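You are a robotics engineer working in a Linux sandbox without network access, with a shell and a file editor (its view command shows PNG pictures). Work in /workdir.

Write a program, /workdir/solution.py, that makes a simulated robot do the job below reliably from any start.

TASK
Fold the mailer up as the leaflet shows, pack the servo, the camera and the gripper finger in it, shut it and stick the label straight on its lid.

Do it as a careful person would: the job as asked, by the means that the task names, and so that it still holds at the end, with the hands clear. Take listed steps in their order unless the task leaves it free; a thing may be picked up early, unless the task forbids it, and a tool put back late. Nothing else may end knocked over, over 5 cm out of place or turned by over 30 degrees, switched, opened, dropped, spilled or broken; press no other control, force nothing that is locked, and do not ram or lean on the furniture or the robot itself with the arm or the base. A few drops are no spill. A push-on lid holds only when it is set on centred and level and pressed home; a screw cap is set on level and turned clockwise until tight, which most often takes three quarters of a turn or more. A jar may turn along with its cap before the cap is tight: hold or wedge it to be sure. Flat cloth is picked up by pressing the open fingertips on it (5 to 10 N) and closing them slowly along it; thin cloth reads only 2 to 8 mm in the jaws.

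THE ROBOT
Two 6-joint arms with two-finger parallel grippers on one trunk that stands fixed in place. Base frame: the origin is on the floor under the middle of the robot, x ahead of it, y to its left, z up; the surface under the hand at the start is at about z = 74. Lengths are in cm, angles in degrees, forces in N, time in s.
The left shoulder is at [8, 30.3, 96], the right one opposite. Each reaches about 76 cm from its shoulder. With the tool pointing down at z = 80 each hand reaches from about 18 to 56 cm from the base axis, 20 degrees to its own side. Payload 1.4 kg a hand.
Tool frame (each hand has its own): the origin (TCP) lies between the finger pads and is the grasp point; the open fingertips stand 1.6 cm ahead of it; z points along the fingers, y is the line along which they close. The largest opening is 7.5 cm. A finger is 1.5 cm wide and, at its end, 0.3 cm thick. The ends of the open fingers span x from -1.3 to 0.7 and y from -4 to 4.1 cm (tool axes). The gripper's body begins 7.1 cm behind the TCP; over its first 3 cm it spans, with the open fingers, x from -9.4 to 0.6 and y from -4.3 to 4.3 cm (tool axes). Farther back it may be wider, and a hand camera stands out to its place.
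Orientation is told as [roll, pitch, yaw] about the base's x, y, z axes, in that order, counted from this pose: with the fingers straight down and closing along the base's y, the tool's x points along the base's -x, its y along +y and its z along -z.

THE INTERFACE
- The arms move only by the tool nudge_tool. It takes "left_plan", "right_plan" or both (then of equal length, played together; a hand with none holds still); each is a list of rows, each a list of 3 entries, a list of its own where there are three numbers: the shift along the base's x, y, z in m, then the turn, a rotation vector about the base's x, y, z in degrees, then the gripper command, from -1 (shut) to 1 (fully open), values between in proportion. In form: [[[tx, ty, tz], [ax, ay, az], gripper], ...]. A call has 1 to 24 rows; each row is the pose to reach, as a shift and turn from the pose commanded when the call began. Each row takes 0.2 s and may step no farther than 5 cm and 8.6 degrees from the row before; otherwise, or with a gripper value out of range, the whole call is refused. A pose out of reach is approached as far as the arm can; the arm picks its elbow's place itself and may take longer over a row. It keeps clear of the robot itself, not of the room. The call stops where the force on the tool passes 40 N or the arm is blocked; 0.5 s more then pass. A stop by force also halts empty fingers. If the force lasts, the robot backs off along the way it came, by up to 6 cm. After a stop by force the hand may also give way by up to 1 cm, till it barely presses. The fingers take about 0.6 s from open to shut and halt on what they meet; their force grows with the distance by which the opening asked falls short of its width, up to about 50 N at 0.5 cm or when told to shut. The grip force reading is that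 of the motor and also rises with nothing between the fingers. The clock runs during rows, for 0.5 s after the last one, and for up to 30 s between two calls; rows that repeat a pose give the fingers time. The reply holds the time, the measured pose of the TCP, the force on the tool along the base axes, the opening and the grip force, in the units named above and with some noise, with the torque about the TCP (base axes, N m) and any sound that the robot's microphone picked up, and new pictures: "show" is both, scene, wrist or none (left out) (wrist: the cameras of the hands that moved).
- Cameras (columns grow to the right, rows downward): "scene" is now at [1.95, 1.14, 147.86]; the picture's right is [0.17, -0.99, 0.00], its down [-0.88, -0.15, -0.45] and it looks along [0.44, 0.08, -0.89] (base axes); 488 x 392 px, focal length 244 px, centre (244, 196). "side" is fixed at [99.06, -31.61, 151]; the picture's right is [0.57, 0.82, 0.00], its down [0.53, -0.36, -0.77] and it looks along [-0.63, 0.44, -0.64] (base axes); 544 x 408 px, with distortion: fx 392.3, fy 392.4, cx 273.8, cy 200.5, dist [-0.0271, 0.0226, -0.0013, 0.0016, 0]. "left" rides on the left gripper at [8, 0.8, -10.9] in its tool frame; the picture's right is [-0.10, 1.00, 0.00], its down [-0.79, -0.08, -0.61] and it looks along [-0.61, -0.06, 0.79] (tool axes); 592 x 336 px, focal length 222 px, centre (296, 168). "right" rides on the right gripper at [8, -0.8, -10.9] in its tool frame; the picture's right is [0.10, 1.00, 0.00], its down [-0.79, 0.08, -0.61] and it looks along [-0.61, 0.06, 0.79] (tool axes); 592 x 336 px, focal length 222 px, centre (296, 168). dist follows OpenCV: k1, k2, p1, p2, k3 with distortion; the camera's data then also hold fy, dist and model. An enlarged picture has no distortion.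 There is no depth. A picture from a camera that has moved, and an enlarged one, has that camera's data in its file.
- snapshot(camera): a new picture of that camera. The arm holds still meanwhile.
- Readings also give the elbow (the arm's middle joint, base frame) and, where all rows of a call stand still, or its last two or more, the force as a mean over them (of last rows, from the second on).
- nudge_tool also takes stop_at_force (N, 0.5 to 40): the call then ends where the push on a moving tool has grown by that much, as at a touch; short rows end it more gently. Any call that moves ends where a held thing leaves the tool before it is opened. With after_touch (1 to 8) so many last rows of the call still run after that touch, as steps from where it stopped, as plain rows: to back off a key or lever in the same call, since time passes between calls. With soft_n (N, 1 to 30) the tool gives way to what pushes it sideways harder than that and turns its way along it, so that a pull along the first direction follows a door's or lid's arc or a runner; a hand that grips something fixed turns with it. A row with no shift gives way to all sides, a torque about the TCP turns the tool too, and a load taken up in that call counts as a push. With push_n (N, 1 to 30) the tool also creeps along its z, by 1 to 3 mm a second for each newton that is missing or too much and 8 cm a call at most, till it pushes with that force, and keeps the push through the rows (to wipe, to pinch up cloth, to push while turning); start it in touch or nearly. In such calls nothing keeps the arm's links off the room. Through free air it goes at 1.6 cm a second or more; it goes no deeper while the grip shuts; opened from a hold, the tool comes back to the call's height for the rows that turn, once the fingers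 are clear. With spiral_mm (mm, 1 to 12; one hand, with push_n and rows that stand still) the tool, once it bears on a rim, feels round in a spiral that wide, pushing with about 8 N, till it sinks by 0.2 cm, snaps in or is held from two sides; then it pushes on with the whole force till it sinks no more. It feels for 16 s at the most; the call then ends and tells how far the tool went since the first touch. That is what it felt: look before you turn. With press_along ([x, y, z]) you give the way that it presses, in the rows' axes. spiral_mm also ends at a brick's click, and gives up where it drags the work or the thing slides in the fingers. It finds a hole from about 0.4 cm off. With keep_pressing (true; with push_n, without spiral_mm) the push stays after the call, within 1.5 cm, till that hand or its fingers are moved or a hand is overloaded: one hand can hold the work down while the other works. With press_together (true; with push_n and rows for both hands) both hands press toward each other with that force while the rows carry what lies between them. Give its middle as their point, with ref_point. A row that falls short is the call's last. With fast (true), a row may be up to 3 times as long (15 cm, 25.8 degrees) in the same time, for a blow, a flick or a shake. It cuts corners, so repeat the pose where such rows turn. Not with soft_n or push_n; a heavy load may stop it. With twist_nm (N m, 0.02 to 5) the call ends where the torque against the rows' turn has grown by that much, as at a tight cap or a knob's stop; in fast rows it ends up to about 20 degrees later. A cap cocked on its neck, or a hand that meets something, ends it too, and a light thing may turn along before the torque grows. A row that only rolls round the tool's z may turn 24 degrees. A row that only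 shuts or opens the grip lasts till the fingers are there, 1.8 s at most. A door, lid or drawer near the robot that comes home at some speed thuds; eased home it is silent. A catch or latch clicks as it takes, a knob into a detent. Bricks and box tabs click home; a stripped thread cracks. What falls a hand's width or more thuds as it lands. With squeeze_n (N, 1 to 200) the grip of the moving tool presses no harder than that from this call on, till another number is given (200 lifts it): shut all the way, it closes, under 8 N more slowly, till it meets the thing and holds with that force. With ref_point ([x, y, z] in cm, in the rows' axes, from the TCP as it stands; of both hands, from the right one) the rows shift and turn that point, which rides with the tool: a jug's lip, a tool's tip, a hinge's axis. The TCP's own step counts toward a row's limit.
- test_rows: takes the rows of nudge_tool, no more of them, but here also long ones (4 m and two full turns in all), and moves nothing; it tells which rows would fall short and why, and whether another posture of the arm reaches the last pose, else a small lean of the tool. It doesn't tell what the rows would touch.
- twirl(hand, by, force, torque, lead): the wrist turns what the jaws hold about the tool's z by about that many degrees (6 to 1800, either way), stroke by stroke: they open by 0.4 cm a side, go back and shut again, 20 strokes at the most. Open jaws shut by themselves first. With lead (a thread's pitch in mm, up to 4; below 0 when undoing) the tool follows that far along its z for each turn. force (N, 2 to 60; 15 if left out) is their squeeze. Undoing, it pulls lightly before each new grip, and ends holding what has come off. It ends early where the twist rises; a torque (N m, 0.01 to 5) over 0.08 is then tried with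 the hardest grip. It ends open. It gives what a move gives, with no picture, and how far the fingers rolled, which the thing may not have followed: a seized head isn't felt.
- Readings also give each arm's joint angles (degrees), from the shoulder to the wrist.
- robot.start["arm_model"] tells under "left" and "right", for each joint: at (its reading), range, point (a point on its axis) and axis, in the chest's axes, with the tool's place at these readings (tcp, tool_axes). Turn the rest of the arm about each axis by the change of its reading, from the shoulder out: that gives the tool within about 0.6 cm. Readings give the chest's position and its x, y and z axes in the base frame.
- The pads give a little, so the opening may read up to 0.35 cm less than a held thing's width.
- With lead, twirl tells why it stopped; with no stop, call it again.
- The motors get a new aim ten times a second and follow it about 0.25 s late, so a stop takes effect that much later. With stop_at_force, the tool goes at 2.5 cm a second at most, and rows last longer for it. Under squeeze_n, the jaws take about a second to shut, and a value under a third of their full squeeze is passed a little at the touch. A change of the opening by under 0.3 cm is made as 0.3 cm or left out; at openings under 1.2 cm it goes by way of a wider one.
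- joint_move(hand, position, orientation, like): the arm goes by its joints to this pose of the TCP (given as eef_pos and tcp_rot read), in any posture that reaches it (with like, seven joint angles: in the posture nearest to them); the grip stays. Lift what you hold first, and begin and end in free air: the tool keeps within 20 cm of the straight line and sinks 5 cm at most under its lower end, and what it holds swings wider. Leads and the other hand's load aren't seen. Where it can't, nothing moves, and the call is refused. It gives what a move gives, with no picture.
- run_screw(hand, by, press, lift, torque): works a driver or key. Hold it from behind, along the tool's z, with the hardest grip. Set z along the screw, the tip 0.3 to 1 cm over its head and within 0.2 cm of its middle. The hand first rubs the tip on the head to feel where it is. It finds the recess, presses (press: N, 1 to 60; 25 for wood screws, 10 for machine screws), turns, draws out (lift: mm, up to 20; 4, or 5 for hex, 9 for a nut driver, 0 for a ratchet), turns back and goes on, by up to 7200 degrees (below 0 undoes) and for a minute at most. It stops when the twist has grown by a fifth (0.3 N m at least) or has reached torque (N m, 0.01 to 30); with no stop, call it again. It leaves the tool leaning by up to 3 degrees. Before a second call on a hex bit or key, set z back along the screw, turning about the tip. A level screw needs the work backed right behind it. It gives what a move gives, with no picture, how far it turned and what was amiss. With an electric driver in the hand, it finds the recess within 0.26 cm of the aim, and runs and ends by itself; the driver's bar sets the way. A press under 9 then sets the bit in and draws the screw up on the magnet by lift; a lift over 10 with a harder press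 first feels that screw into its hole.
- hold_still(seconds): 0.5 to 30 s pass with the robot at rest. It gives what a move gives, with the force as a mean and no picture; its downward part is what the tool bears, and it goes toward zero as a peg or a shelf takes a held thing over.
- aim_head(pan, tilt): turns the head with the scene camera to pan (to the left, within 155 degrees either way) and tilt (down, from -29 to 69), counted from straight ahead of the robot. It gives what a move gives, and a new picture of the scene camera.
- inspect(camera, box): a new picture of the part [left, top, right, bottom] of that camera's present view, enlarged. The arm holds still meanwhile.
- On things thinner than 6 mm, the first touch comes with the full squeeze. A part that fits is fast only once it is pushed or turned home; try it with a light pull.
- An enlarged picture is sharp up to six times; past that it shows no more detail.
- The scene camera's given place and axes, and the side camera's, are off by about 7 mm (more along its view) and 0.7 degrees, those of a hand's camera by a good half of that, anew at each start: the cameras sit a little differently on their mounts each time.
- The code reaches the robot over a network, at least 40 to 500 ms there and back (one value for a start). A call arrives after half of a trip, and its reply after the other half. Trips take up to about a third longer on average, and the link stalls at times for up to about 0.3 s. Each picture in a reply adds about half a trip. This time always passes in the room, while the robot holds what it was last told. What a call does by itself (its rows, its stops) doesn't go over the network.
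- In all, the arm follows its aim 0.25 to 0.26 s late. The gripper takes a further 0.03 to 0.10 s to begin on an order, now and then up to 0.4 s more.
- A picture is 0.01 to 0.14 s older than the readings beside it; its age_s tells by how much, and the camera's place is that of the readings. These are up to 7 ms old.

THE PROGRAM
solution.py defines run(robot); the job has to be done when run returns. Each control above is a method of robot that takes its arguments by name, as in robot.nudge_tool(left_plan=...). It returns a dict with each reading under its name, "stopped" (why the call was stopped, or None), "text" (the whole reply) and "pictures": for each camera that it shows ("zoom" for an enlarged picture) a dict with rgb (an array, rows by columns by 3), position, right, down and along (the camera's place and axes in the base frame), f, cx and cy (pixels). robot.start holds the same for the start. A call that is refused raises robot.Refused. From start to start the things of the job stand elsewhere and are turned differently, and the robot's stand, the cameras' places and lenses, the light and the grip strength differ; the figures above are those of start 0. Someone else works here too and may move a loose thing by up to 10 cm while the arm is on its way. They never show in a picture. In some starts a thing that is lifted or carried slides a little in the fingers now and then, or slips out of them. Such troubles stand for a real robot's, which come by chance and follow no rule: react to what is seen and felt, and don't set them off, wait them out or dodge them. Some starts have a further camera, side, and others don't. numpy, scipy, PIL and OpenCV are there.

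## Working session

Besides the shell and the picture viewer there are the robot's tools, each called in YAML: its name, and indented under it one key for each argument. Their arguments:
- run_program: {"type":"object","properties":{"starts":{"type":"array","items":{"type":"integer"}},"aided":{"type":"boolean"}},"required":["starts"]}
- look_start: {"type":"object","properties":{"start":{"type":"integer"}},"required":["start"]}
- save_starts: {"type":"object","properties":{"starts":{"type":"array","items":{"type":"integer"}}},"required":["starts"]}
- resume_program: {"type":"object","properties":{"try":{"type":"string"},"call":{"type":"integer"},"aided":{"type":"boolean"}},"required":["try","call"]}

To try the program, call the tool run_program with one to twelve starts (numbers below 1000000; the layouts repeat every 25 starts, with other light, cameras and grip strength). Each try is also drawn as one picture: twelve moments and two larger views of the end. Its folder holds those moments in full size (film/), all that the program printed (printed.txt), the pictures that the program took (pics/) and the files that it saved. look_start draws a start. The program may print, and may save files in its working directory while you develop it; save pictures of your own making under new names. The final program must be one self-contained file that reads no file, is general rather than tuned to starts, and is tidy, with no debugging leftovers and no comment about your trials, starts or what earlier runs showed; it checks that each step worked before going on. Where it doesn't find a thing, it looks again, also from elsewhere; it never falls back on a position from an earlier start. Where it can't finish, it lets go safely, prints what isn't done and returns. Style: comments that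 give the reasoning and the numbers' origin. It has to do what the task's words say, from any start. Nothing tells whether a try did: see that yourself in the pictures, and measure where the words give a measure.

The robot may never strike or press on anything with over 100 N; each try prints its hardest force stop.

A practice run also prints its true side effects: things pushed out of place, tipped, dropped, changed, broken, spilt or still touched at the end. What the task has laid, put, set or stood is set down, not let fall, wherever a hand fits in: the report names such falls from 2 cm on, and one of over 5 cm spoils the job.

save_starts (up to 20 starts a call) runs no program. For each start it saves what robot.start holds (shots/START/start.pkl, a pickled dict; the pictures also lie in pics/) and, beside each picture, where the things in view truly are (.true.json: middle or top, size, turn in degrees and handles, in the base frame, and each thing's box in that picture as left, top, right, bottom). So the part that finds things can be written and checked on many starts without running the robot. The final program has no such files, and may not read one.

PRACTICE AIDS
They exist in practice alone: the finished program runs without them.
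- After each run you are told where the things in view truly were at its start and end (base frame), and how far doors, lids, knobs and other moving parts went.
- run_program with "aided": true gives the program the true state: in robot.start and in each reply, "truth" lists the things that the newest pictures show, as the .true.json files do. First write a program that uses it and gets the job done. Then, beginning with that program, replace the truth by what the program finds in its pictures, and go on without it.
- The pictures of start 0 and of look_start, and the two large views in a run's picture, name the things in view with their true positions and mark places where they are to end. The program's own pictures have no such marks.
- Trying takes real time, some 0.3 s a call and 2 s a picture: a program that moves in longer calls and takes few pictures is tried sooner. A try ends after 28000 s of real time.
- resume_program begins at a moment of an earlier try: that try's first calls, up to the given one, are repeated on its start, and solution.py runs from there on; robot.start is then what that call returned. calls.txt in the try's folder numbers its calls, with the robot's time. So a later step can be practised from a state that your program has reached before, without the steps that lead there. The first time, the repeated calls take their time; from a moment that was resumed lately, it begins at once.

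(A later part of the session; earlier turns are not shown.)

```bash
cd /workdir/src; cat p4.py
```

```text
# ---------------------------------------------------------------- handling the spares

# Where each spare is packed: its u, and the ways to hold it as (turned about, lean, v of the
# fingertips). With these leans the wide side of the fingers just passes the back wall and
# their straight side the front wall, and each spare stays 2 cm clear of the tuck flap's way.
BERTHS = {'servo': (-4.8, [(0, 22, -1.2), (180, 29, -0.1), (0, 29, -0.2), (0, 16, -2), (180, 36, 1.4)]),
          'camera': (0.6, [(about_face, n, v) for n, v in ((22, -1.2), (29, -0.2), (16, -2)) for about_face in (0, 180)]),
          'gripper finger': (5.2, [(0, 20, -1.6), (0, 15, -2), (180, 43, 3)])}
OVER_WALL = 11       # the walls are 7.1 high, and a spare that tips in the fingers hangs 3.5 lower
GRIP_LEVEL = 0.45    # of the fingertips over what the spare lies on


def grip_frame(name, frame, about_face):
    """A frame at the place to grip a spare, with v along its length."""
    return frame @ flat(*SPARES[name]['grips'][about_face // 180], about_face - 90, 0)


def over(frame, near, gap, z=0, v=0, push=0):
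    """The left hand z above the grip at `frame`."""
    return aim(frame, [0, v, GRIP_LEVEL + z], lean('left', 0, near), gap, [0, 0, -push])


class Carrier(Bench):
    """Takes up spares with the left hand and sets them down."""

    held = None    # the spare in the left hand: its name, where it was gripped and the hand's lean

    def grips(self, name, frame, ways, slack=0):
        """Those of the ways (turned about, lean, ...) in which the hand gets at a spare at `frame`."""
        heights = self.heights(0.5, set(self.spares) - {name}, slack=slack)
        gap = SPARES[name]['width'] + 3.2
        for way in ways:
            G = grip_frame(name, frame, way[0])
            if self.fits('left', [over(G, way[1], gap), over(G, way[1], gap, 7)], heights):
                yield way

    def packing_grip(self, name, frame):
        return next(self.grips(name, frame, BERTHS[name][1]), None)

    def take(self, name, way, wary=True):
        """Grips a spare and lifts it 3.5 cm; False if it lies elsewhere than was thought."""
        about_face, near = way[:2]
        first, width = self.spares[name], SPARES[name]['width']

        def hover(z, gap=width + 3.2):
            return over(grip_frame(name, self.spares[name], about_face), near, gap, z)

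        def still_there():
            was = self.spares[name]
            score, seen = spot_spare(self.snap('left'), name, was[:2, 3] - 9, was[:2, 3] + 9)
            if score > SURE and apart(seen, was)[0] < 2:
                # The hand's own camera tells the place better, but it sees the spare's length foreshortened.
                along, across, _ = apply(inv(first), seen[:3, 3])
                self.spares[name] = first @ pose([along / 2, across, 0])
            return not wary or score > 1.5 and apart(seen, was)[0] < 2

        self.go(left=[hover(13), hover(7)], step=4.5, swing=8, hold=1)
        if still_there():
            self.go(left=hover(2.8), hold=1)
            if still_there():
                self.go(left=hover(0), step=1, trim=0.8)
                self.go(left=hover(0, 0), hold=5, trim=0.3, options=dict(squeeze_n=30))
                if 1.2 < self.arms.gap('left') < width + 1:
                    self.held = name, grip_frame(name, self.spares[name], about_face), near
                    self.carry(hover(3.5, 0), step=1.5)
                    return True
                self.go(left=hover(0), hold=2, options=dict(squeeze_n=200))
        self.go(left=hover(13))
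        self.park('left')
        self.find_spare(name, first[:2, 3])
        return wary and apart(first, self.spares[name])[0] < 1 and self.take(name, way, wary=False)

    def carry(self, path, **how):
        self.go(left=path, carrying=True, **how)
        if self.arms.gap('left') < 1.2:
            raise Dropped(f'the {self.held[0]} slipped out')

    def set_down(self, G, near):
        """Lowers what is held till it bears on the ground, lets go and rises."""
        self.carry(over(G, near, 0, 1.5), step=2)
        self.carry(over(G, near, 0, 0, push=3), step=0.5, trim=0.8, hold=1)
        gap = self.arms.gap('left') + 1.1
        self.go(left=over(G, near, gap), hold=2, trim=0.01, options=dict(squeeze_n=200))
        self.held = None
        self.go(left=over(G, near, gap, 3), step=1.5)
        return gap

    def put_back(self):
        """Returns a spare that is still in the hand to where it was taken."""
        if self.held and self.arms.gap('left') > 1.2:
            _, G, near = self.held
            now = self.arms.aim['left']
            level = max(3.5, OVER_WALL * (norm(now.T[:2, 3] - self.M[:2, 3]) < 15))
            self.carry([now.but(max(0, TABLE + 2 + level - now.T[2, 3]) * Z), over(G, near, 0, level)])
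            self.set_down(G, near)
        self.held = None

    def set_aside(self, name, keep_out):
        """Moves a spare to the nearest free place outside `keep_out` where it can be taken for packing."""
        taken = (self.heights(1.5, set(self.spares) - {name}) > 0) | keep_out | footprint(self.M, OUTLINES, 2)
        others = [frame[:3, 3] for other, frame in self.spares.items() if other != name]
        # Beyond y = 22 the hand stays clear of the wings of the upright lid.
        spots = [flat(x, y, yaw) for x in np.arange(max(self.edge + 6, 29), 60, 2) for y in range(22, 62, 2)
                 for yaw in (0, 30, -30) if min(norm(vec(x, y, TABLE) - p) for p in others) > 8]
        spots = [F for F in spots if not (taken & footprint(F, SPARES[name]['outline'], 0.5)).any()]
        spots.sort(key=lambda F: apart(F, self.spares[name])[0] + 0.2 * abs(place(F)[2]) + 0.5 * abs(F[0, 3] - 42))
        ways = [(about_face, near) for near in (20, 8, -5, 33, -17, -27, 41) for about_face in (0, 180)]
        # Where a spare lies hard by the leaflet, the fingers may brush that.
        for way in itertools.chain(*(self.grips(name, self.spares[name], ways, slack) for slack in (0, 2, 4))):
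            for spot in spots[:60]:
                spot = spot @ flat(0, 0, way[0], 0)
                if any(self.grips(name, spot, [way])) and self.packing_grip(name, spot):
                    if self.take(name, way):
                        G = grip_frame(name, spot, way[0])
                        self.carry(over(G, way[1], 0, 3.5), swing=8)
                        gap = self.set_down(G, way[1])
                        self.spares[name] = spot
                        self.go(left=over(G, way[1], gap, 12), step=4.5)
                    return
        raise Failed(f'there is no way to move the {name} aside')


# ---------------------------------------------------------------- laying the blank straight

HUB = vec(0, 4.5, 0)    # the blank needs the least room when it turns about this point


class Dragger(Carrier):
    """Slides the flat blank under two pressing fingertips to where both hands can fold it."""

    work = fold_place = None

    def choose_work_place(self):
        """Straight before the robot, as far aside as the feeder and the leaflet demand.

        The finger that lifts the front wall needs 16 cm of table before the floor's middle;
        once that wall is up, 9.2 cm do. The hands reach 31 cm to each side.
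        """
        blocked = self.heights(0.5, (), mailer=False) > 0

        def best(x):
            # The farther away the blank lies, the more the left hand, which holds it, needs it on its side.
            liked = np.clip(self.M[1, 3], -2 + 0.8 * max(0, x - 40), 2 + 0.4 * max(0, x - 40))

            def cost(W):
                room = footprint(W, OUTLINES + [box(-31, 31, -2, 10), box(-27.5, 27.5, -14, 10)])
                return (room & blocked)[:, int(self.edge / ROOM.cell):].sum() + abs(W[1, 3] - liked)

            return min((flat(x, y, -90) for y in range(-4, 12)), key=cost)

        self.work, self.fold_place = best(max(40, self.edge + 16)), best(max(38.5, self.edge + 9.2))

    def route(self):
        """Frames from the blank to the work place, by the detour that passes things best."""
        blocked = self.heights(1.5, (), mailer=False) > 0
        spares = [footprint(frame, SPARES[name]['outline'], 1.5) for name, frame in self.spares.items()]
        start, end = apply(self.M, HUB), apply(self.work, HUB)
        twist = wrap(place(self.work)[2] - place(self.M)[2])
        routes = []
        for angle in (twist, twist - 360 * np.sign(twist)) if abs(twist) > 110 else (twist,):
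            for detour in itertools.product(range(-9, 10, 3), range(-15, 16, 3), [0]):
                count = int(max(abs(angle) / 5, (norm(end - start) + 2 * norm(detour)) / 2, 2))
                frames = []
                for share in np.linspace(0, 1, count + 1):
                    hub = start + share * (end - start) + np.array(detour) * min(1, 4 * share, 4 - 4 * share)
                    frames.append(flat(*hub[:2], place(self.M)[2] + share * angle) @ pose(-HUB))
                points = np.vstack([apply(F, EDGE_POINT[::2]) for F in frames[1:]])
                hubs = np.array([apply(F, HUB)[0] for F in frames])
                # The hub must stay well on the table and within the hands' reach.
                stray = np.clip(self.edge + 12 - hubs, 0, None).max() + np.clip(hubs - 54, 0, None).max()
                cost = (3 * ROOM.at(blocked, points).sum() + 12 * sum(ROOM.at(s, points).any() for s in spares)
                        + 20 * stray + 1.5 * norm(detour) + abs(angle) / 6)
                routes.append((cost, frames))
        return min(routes, key=lambda route: route[0])[1]

    def pressing(self, hand, frame, point, z=0, push=(0, 0, 0)):
        """Shut fingertips on a point of the blank, leaning toward the shoulder as the distance asks."""
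        spot = apply(frame, point)
        away = self.from_shoulder(hand, spot)
        radial = flat(*spot[:2], heading(away) - 90)
        tilt = np.clip(12 + 2.4 * (norm(away) - 46), 12, 39)
        return aim(radial, [0, 0, CARD + z], lean(hand, 0, tilt), 0, radial[:3, :3].T @ push)

    def holds(self, frames, heights):
        """Two points on the card, far apart, that the hands can follow through these frames."""
        middle = frames[len(frames) // 2]
        card = grown((~footprint(middle, OUTLINES, 0.5)).astype(np.uint8), 4) == 0
        hub = apply(middle, HUB)
        options = itertools.product((0, 4, 8), (13, 11, 9.5), (0, 20, -20, 40, -40))
        for pull, half, slant in sorted(options, key=lambda o: o[0] - 2 * o[1] + abs(o[2]) / 8):
            centre = hub + pull * unit(vec(36, 0, TABLE) - hub + 1e-3 * U)
            spots = {h: centre + SIDE[h] * half * vec(sin(slant), -cos(slant), 0) for h in HANDS}
            points = {h: apply(inv(middle), spot) for h, spot in spots.items()}
            goals = {h: [self.pressing(h, F, points[h]) for F in (frames[0], middle, frames[-1])] for h in HANDS}
            gaps = [cdist(apply(a.T, hand_points(0)), apply(b.T, hand_points(0))).min() for a, b in zip(*goals.values())]
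            if (all(ROOM.at(card, spot) for spot in spots.values()) and min(gaps) > 4
                    and all(goal.T[0, 3] > self.edge + 2 for h in HANDS for goal in goals[h])
                    and all(self.fits(h, goals[h], heights) for h in HANDS)):
                return points
        return None

    def stroke(self, route):
        """Drags the blank along the route, by up to 70 degrees."""
        heights = self.heights(1, mailer=False)
        count = max(i for i in range(len(route)) if abs(wrap(place(route[1])[2] - place(route[0])[2])) * i <= 70)
        while (points := self.holds(route[:count + 1], heights)) is None:
            count = int(count * 0.7)
            if not count:
                raise Failed('the hands find no hold on the blank')
        self.go(**{h: [self.pressing(h, self.M, points[h], z) for z in (13, 3)] for h in HANDS}, step=4.5, swing=8)
        before = self.M
        if not (self.look() and apart(before, self.M)[0] > 2):
            # 4 N on each finger grip the card; its drag on the table is about 0.6 of that.
            self.go(**{h: self.pressing(h, route[0], points[h], 0, -4 * Z) for h in HANDS}, step=0.8)
            paths = {h: [self.pressing(h, F, p, 0, 2.4 * unit(apply(F, p) - apply(last, p) + 1e-6) - 4 * Z)
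                         for last, F in zip(route, route[1:count + 1])] for h, p in points.items()}
            self.go(**paths, step=2.4, ramp=5, hold=1)
            self.M = route[count]
        self.go(**{h: [self.pressing(h, self.M, points[h], z) for z in (0.3, 11)] for h in HANDS}, step=4, ramp=5)

    def lay_straight(self):
        self.choose_work_place()
        zone = np.any([footprint(F, OUTLINES + [box(-29, 29, -2, 4)], 1.5) for F in (self.work, self.fold_place)], 0)
        for _ in range(14):
            # What is left then is made up when both hands hold the blank by its inner walls.
            there = max(np.divide(apart(self.M, self.work), (3, 8))) < 1
            route = [self.M] if there else self.route()
            swept = np.any([zone] + [footprint(F, OUTLINES, 1) for F in route], 0)
            in_way = [n for n, F in self.spares.items() if (footprint(F, SPARES[n]['outline']) & swept).any()]
            if in_way:
                self.set_aside(max(in_way, key=lambda n: self.spares[n][1, 3]), swept)
            elif there:
                return
            else:
                self.stroke(route)
                self.look()
        raise Failed('the blank does not come to the work place')

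    def calibrate_in_place(self):
        """Measures anew where the work is done; touching the blank tells the hands' height best."""
        def finger(hand, u, v, z, push=0):
            return self.at([SIDE[hand] * u, v, CARD + z], lean(hand, 8), 0, [0, 0, -push])

        touches = []
        self.approach(lambda: {h: finger(h, 21, 0, 12) for h in HANDS}, step=4.5, swing=8)
        for spot in ((21, 0), (12.5, 1), (12, -7.5)):
            self.both(finger, [(*spot, 3), (*spot, 1.3)], step=4)
            self.both(finger, [(*spot, 0), (*spot, 0, 5)], step=0.5, hold=1)
            touches += [(h, self.arms.angles(h), self.arms.read(h)) for h in HANDS]
            self.both(finger, [(*spot, 0.3), (*spot, 3)], ramp=5)
        self.both(finger, [(16, -6, 13)], step=4.5)
        self.calibrate(self.work, touches)
```

```bash
cd /workdir/src; cat p0.py p1.py
```

```text
"""Folds a mailer, packs three spares in it, shuts it and labels its lid.

Lengths are in cm, angles in degrees and forces in N. Most poses are given in the mailer's
frame: u to its right, v to its back (toward the lid), z up from the table.
"""
import copy
import itertools
from contextlib import suppress
from functools import partial

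import cv2
import numpy as np
from scipy.ndimage import map_coordinates
from scipy.optimize import least_squares
from scipy.spatial.distance import cdist
from scipy.spatial.transform import Rotation

HANDS = ('left', 'right')
SIDE = {'left': -1, 'right': 1}
OTHER = {'left': 'right', 'right': 'left'}
U, V, Z = np.eye(3)
TABLE = 74.0


class Failed(Exception):
    """A step did not work."""


class Stopped(Failed):
    """The robot ended a move early: it was blocked or overloaded."""


class Dropped(Failed):
    """What a hand carried has left its fingers."""


# ---------------------------------------------------------------- geometry

def vec(*values):
    return np.array(values, float)


def norm(v):
    return float(np.linalg.norm(v))


def unit(v):
    return np.asarray(v, float) / norm(v)


def sin(angle):
    return np.sin(np.radians(angle))


def cos(angle):
    return np.cos(np.radians(angle))


def heading(v):
    return float(np.degrees(np.arctan2(v[1], v[0])))


def wrap(angle, period=360):
    return (angle + period / 2) % period - period / 2


def from_rotvec(v):
    return cv2.Rodrigues(np.radians(np.asarray(v, float)))[0]


def rotvec(R):
    return np.degrees(Rotation.from_matrix(R).as_rotvec())


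def turn(axis, angle):
    return from_rotvec(unit(axis) * angle)


def pose(p, R=np.eye(3)):
    T = np.eye(4)
    T[:3, :3], T[:3, 3] = R, p
    return T


def flat(x, y, yaw, z=TABLE):
    return pose([x, y, z], turn(Z, yaw))


def place(T):
    """x, y and yaw of a frame that lies flat."""
    return vec(T[0, 3], T[1, 3], heading(T[:, 0]))


def inv(T):
    return pose(-T[:3, :3].T @ T[:3, 3], T[:3, :3].T)


def apply(T, p):
    return np.asarray(p, float) @ T[:3, :3].T + T[:3, 3]


def about(point, axis, angle):
    R = turn(axis, angle)
    return pose(point - R @ point, R)


def apart(A, B):
    """The distance and the angle between two poses."""
    return norm(A[:3, 3] - B[:3, 3]), norm(rotvec(A[:3, :3] @ B[:3, :3].T))


def between(A, B, share):
    return pose(A[:3, 3] + share * (B[:3, 3] - A[:3, 3]),
                from_rotvec(share * rotvec(B[:3, :3] @ A[:3, :3].T)) @ A[:3, :3])


def tool(z, x):
    """The tool's axes, given the way that the fingers point and the camera's side."""
    z = unit(z)
    x = unit(x - z * (x @ z))
    return np.c_[x, np.cross(z, x), z]


def lean(hand, out=0, near=0, roll=0):
    """Fingers down, the wrist leaning outward by `out` and toward the robot by `near`.

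    At roll 0 the hand's camera is on the robot's side and the jaws close along u;
    at roll 90 the camera is on the outer side and they close along v.
    """
    s = SIDE[hand]
    return turn(U, near) @ turn(V, s * out) @ turn(Z, s * roll) @ tool(-Z, -V)


# ---------------------------------------------------------------- arms

TIP = vec(0, 0, 1.6)    # between the fingertips, in the tool's frame
TCP = vec(0, 0, 0)
# The joints are springs with friction: their stiffness (N m/rad) and how far they trail
# a command (degrees), from how the readings follow the commands.
STIFFNESS = vec(80, 80, 80, 10, 10, 10)
TRAIL = vec(0.21, 0.65, 0.42, 0.3, 0.38, 0.36)
JOINTS = [0, 1, 3, 4, 5, 6]    # the third reading belongs to no joint
# Each joint keeps this far from its ends, and the elbow from being stretched straight.
RESERVE = np.array([(4, -4), (4, -4), (20, -4), (4, -4), (4, -4), (4, -4)])
MOST_LAG = 7.6    # the robot takes an arm for blocked when a large joint lags by 10 degrees


class Chain:
    """One arm's kinematics, from robot.start['arm_model']."""

    def __init__(self, model, chest):
        self.at = np.array(model['at'])[JOINTS]
        self.range = np.array(model['range'])[JOINTS]
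        self.point = np.array(model['point'])[JOINTS] + chest
        self.axis = np.array([unit(model['axis'][i]) for i in JOINTS])
        u, _, vt = np.linalg.svd(np.array(model['tool_axes']).T)
        self.tool = pose(np.array(model['tcp']) + chest, u @ vt)

    def bent(self, offset, base):
        """The same arm with `offset` added to its joints' readings and its foot moved by `base`."""
        chain = copy.copy(self)
        chain.at, chain.tool = self.at - offset, base @ self.tool
        chain.point, chain.axis = apply(base, self.point), self.axis @ base[:3, :3].T
        return chain

    def links(self, q):
        """The tool's pose, and a point on each joint's axis with its direction."""
        T = np.eye(4)
        points, axes = np.empty((6, 3)), np.empty((6, 3))
        for i in range(6):
            points[i], axes[i] = apply(T, self.point[i]), T[:3, :3] @ self.axis[i]
            R = from_rotvec(self.axis[i] * (q[i] - self.at[i]))
            T = T @ pose(self.point[i] - R @ self.point[i], R)
        return T @ self.tool, points, axes

    def forward(self, q):
        return self.links(q)[0]

    def solve(self, T, q, rounds=40, tip=TCP, lever=15):
        """Damped least squares from q on, with a turn counted as the shift that it gives at `lever`.

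        Also tells whether T is reached, to 1 mm.
        """
        low, high = (self.range + RESERVE).T
        q = np.clip(q, low, high)
        for _ in range(rounds):
            now, points, axes = self.links(q)
            swing = cv2.Rodrigues(T[:3, :3] @ now[:3, :3].T)[0].ravel()
            error = np.r_[apply(T, tip) - apply(now, tip), lever * swing]
            J = np.c_[np.cross(axes, apply(now, tip) - points), lever * axes].T
            for _ in range(3):
                step = np.degrees(np.linalg.solve(J.T @ J + 0.5 * np.eye(6), J.T @ error))
                stuck = (q <= low) & (step < 0) | (q >= high) & (step > 0)
                if not stuck.any():
                    break
                J[:, stuck] = 0
            q = np.clip(q + step * 25 / max(25, np.abs(step).max()), low, high)
            if np.abs(step).max() < 0.02:
                break
        return q, norm(error) < 0.1

    def nearest(self, T, q, tip):
        """Joint angles for T; at the end of its reach the tool leans about `tip` as little as it must."""
        q, reached = self.solve(T, q, tip=tip)
        if not reached:
            q = self.solve(T, q, tip=tip, lever=1.5)[0]
            off, angle = apart(self.forward(q) @ pose(tip), T @ pose(tip))
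            if off > 0.3 or angle > 22:
                raise Failed('a pose is out of reach')
        return q


class Aim:
    """Where a tool is truly to be, its opening, and the push that it is to give at `tip`."""

    def __init__(self, T, gap, push=(0, 0, 0), tip=TIP):
        self.T, self.gap, self.push, self.tip = T, gap, np.array(push, float), tip

    def but(self, shift=(0, 0, 0), back=0, gap=None, push=None):
        """The same aim, shifted in the base frame or drawn back along the fingers."""
        return Aim(pose(shift - back * self.T[:3, 2]) @ self.T, self.gap if gap is None else gap,
                   self.push if push is None else push, self.tip)


def aim(frame, point, R, gap, push=(0, 0, 0), tip=TIP):
    """The aim that puts the tool's point `tip` at `point`, all given in `frame`."""
    return Aim(frame @ pose(np.array(point, float) - R @ tip, R), gap, frame[:3, :3] @ push, tip)


class Arms:
    """Turns true poses and pushes into rows for nudge_tool."""

    def __init__(self, robot):
        self.robot, self.reply = robot, robot.start
        chest = np.array(robot.start['chest position'])
        self.model = {h: Chain(robot.start['arm_model'][h], chest) for h in HANDS}
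        self.chain = dict(self.model)                   # the arms as they truly are
        self.trail = {h: np.zeros(6) for h in HANDS}    # -1 to 1: the way each joint last went
        self.bias = {h: np.zeros(3) for h in HANDS}
        self.sent = {h: self.read(h) for h in HANDS}    # the poses last commanded
        self.aim = {h: Aim(self.true(h), self.gap(h)) for h in HANDS}
        self.heard = ''

    def call(self, name, **arguments):
        reply = getattr(self.robot, name)(**arguments)
        if 'left_eef_pos' in reply:
            self.reply = reply
        self.heard += ''.join(t for t in reply['text'].split('\n') if t.startswith('heard'))
        return reply

    def gap(self, hand):
        return self.reply[hand + '_finger_gap']

    def force(self, hand):
        return np.array(self.reply[hand + '_ft_force'])

    def angles(self, hand):
        return np.array(self.reply[hand + '_joint angles'])[JOINTS]

    def read(self, hand):
        R = Rotation.from_euler('xyz', self.reply[hand + '_tcp_rot'], degrees=True).as_matrix()
        return pose(self.reply[hand + '_eef_pos'], R @ np.diag([-1, 1, -1]))

    def correction(self, hand):
        """Takes a pose that rides on the hand from where it is read to where it truly is."""
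        q = self.angles(hand)
        return self.chain[hand].forward(q) @ inv(self.model[hand].forward(q))

    def true(self, hand):
        return self.correction(hand) @ self.read(hand)

    def miss(self, hand):
        """By how much the working point of the tool is off its aim."""
        wanted = self.aim[hand]
        return apply(self.true(hand), wanted.tip) - apply(wanted.T, wanted.tip)

    def restart(self, *hands):
        """A stop leaves the command up to 1.5 cm from where the hand is read; joint_move sets it there."""
        for hand in hands:
            self.sent[hand] = self.read(hand)
            with suppress(self.robot.Refused):
                self.call('joint_move', hand=hand, position=list(self.reply[hand + '_eef_pos']),
                          orientation=list(self.reply[hand + '_tcp_rot']), like=list(self.reply[hand + '_joint angles']))
            self.aim[hand] = Aim(self.true(hand), self.aim[hand].gap)

    def command(self, hand, wanted, q0, trail):
        """The pose to ask for: ahead of the aim by what the push and the friction take."""
        chain = self.chain[hand]
        q = chain.nearest(pose(self.bias[hand]) @ wanted.T, q0, wanted.tip)
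        now, points, axes = chain.links(q)
        torque = np.cross(axes, apply(now, wanted.tip) - points) @ wanted.push / 100
        lag = np.degrees(torque / STIFFNESS)
        lag *= MOST_LAG / max(MOST_LAG, *np.abs(lag[:3]))
        trail = np.clip(trail + (q - q0) / 0.25, -1, 1)
        return self.model[hand].forward(np.clip(q + lag + TRAIL * trail, *(chain.range + RESERVE / 2).T)), q, trail

    def plan(self, paths, step, swing, ramp):
        """Rows (command, aim, trail) by hand; the hands pass their waypoints together."""
        last, trail = dict(self.aim), dict(self.trail)
        q = {h: self.chain[h].solve(last[h].T, self.angles(h), tip=last[h].tip, lever=1.5)[0] for h in paths}
        rows = {h: [] for h in paths}
        for i in range(max(map(len, paths.values()))):
            goals = {h: path[min(i, len(path) - 1)] for h, path in paths.items()}
            count = 1
            for h, goal in goals.items():
                way = max(np.divide(apart(goal.T, last[h].T), (step, swing)))
                load = norm(goal.push - last[h].push) / ramp
                count = max(count, int(np.ceil(max(load, way + load * (0.3 if way > 1 else 1)) - 1e-6)))
            for h, goal in goals.items():
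                for share in np.arange(1, count + 1) / count:
                    mid = Aim(between(last[h].T, goal.T, share), goal.gap,
                              last[h].push + share * (goal.push - last[h].push), goal.tip)
                    asked, q[h], trail[h] = self.command(h, mid, q[h], trail[h])
                    rows[h].append((asked, mid, trail[h]))
                last[h] = goal
        return rows

    def shorten(self, rows):
        """Halves the rows that pass nudge_tool's limits of 5 cm and 8.6 degrees."""
        i = 0
        while i < len(next(iter(rows.values()))):
            before = {h: r[i - 1][0] if i else self.sent[h] for h, r in rows.items()}
            if any(max(np.divide(apart(r[i][0], before[h]), (4.8, 8.4))) > 1 for h, r in rows.items()):
                for h, r in rows.items():
                    r.insert(i, (between(before[h], r[i][0], 0.5),) + r[i][1:])
            else:
                i += 1

    def row(self, hand, asked, gap):
        sent = self.sent[hand]
        return [((asked[:3, 3] - sent[:3, 3]) / 100).tolist(),
                rotvec(asked[:3, :3] @ sent[:3, :3].T).tolist(), float(np.clip(gap / 3.75 - 1, -1, 1))]

    def go(self, step=3.0, swing=7.0, ramp=2.0, hold=0, trim=0, carrying=False, options=None, **paths):
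        """Moves the hands through their aims.

        step, swing and ramp bound the shift, the turn and the change of push from row to row;
        `hold` more rows stand still at the end; `trim` is the share of the present miss
        that is made up for on top of the last call's share.
        """
        paths = {h: p if isinstance(p, list) else [p] for h, p in paths.items()}
        for h in paths:
            self.bias[h] = np.clip(self.bias[h] - trim * self.miss(h), -1.5, 1.5) if trim else np.zeros(3)
        rows = self.plan(paths, step, swing, ramp)
        rows = {h: r + [r[-1]] * hold for h, r in rows.items()}
        for _ in range(40):
            self.shorten(rows)
            plans = {h + '_plan': [self.row(h, asked, mid.gap) for asked, mid, _ in r[:24]]
                     for h, r in rows.items()}
            reply = self.call('nudge_tool', **plans, **(options or {}))
            stop = reply['stopped'] or ('out of reach' if 'out of reach' in reply['text'] else '')
            if 'held thing left' in stop and not carrying:
                # Card that slides from between the fingers ends a call too: go on from that row.
                rows = {h: r[int(stop.split('row ')[1].split()[0]) - 1:] for h, r in rows.items()}
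                count = len(next(iter(rows.values())))
                for h in HANDS:
                    rows.setdefault(h, [(self.sent[h], self.aim[h], self.trail[h])] * count)
                self.restart(*HANDS)
                continue
            if stop:
                self.restart(*(rows if 'out of reach' in stop else HANDS))
                raise (Dropped if 'held thing left' in stop else Stopped)(f'a move ended early: {stop}')
            for h, r in rows.items():
                self.sent[h], self.aim[h], self.trail[h] = r[:24][-1]
            for h in rows:
                # So far from its command a hand bears 12 N or more, unless the robot has backed it off.
                if apart(self.sent[h], self.read(h))[0] > 7 and norm(self.force(h)) < 6:
                    self.restart(h)
                    raise Stopped(f'the {h} hand was overloaded')
            rows = {h: r[24:] for h, r in rows.items()}
            if not any(rows.values()):
                return reply
        raise Failed('a move was stopped again and again')

    def by_joints(self, hand, goal, like=None):
        """Waypoints that turn all joints evenly, which passes the wrist's straight pose well."""
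        chain = self.chain[hand]
        q0 = chain.solve(self.aim[hand].T, self.angles(hand))[0]
        q1 = chain.nearest(goal.T, q0 if like is None else like, goal.tip)
        count = int(np.abs(q1 - q0).max() / 6) + 1
        return [Aim(chain.forward(q0 + (q1 - q0) * i / count), goal.gap, tip=goal.tip)
                for i in range(1, count)] + [goal]
```

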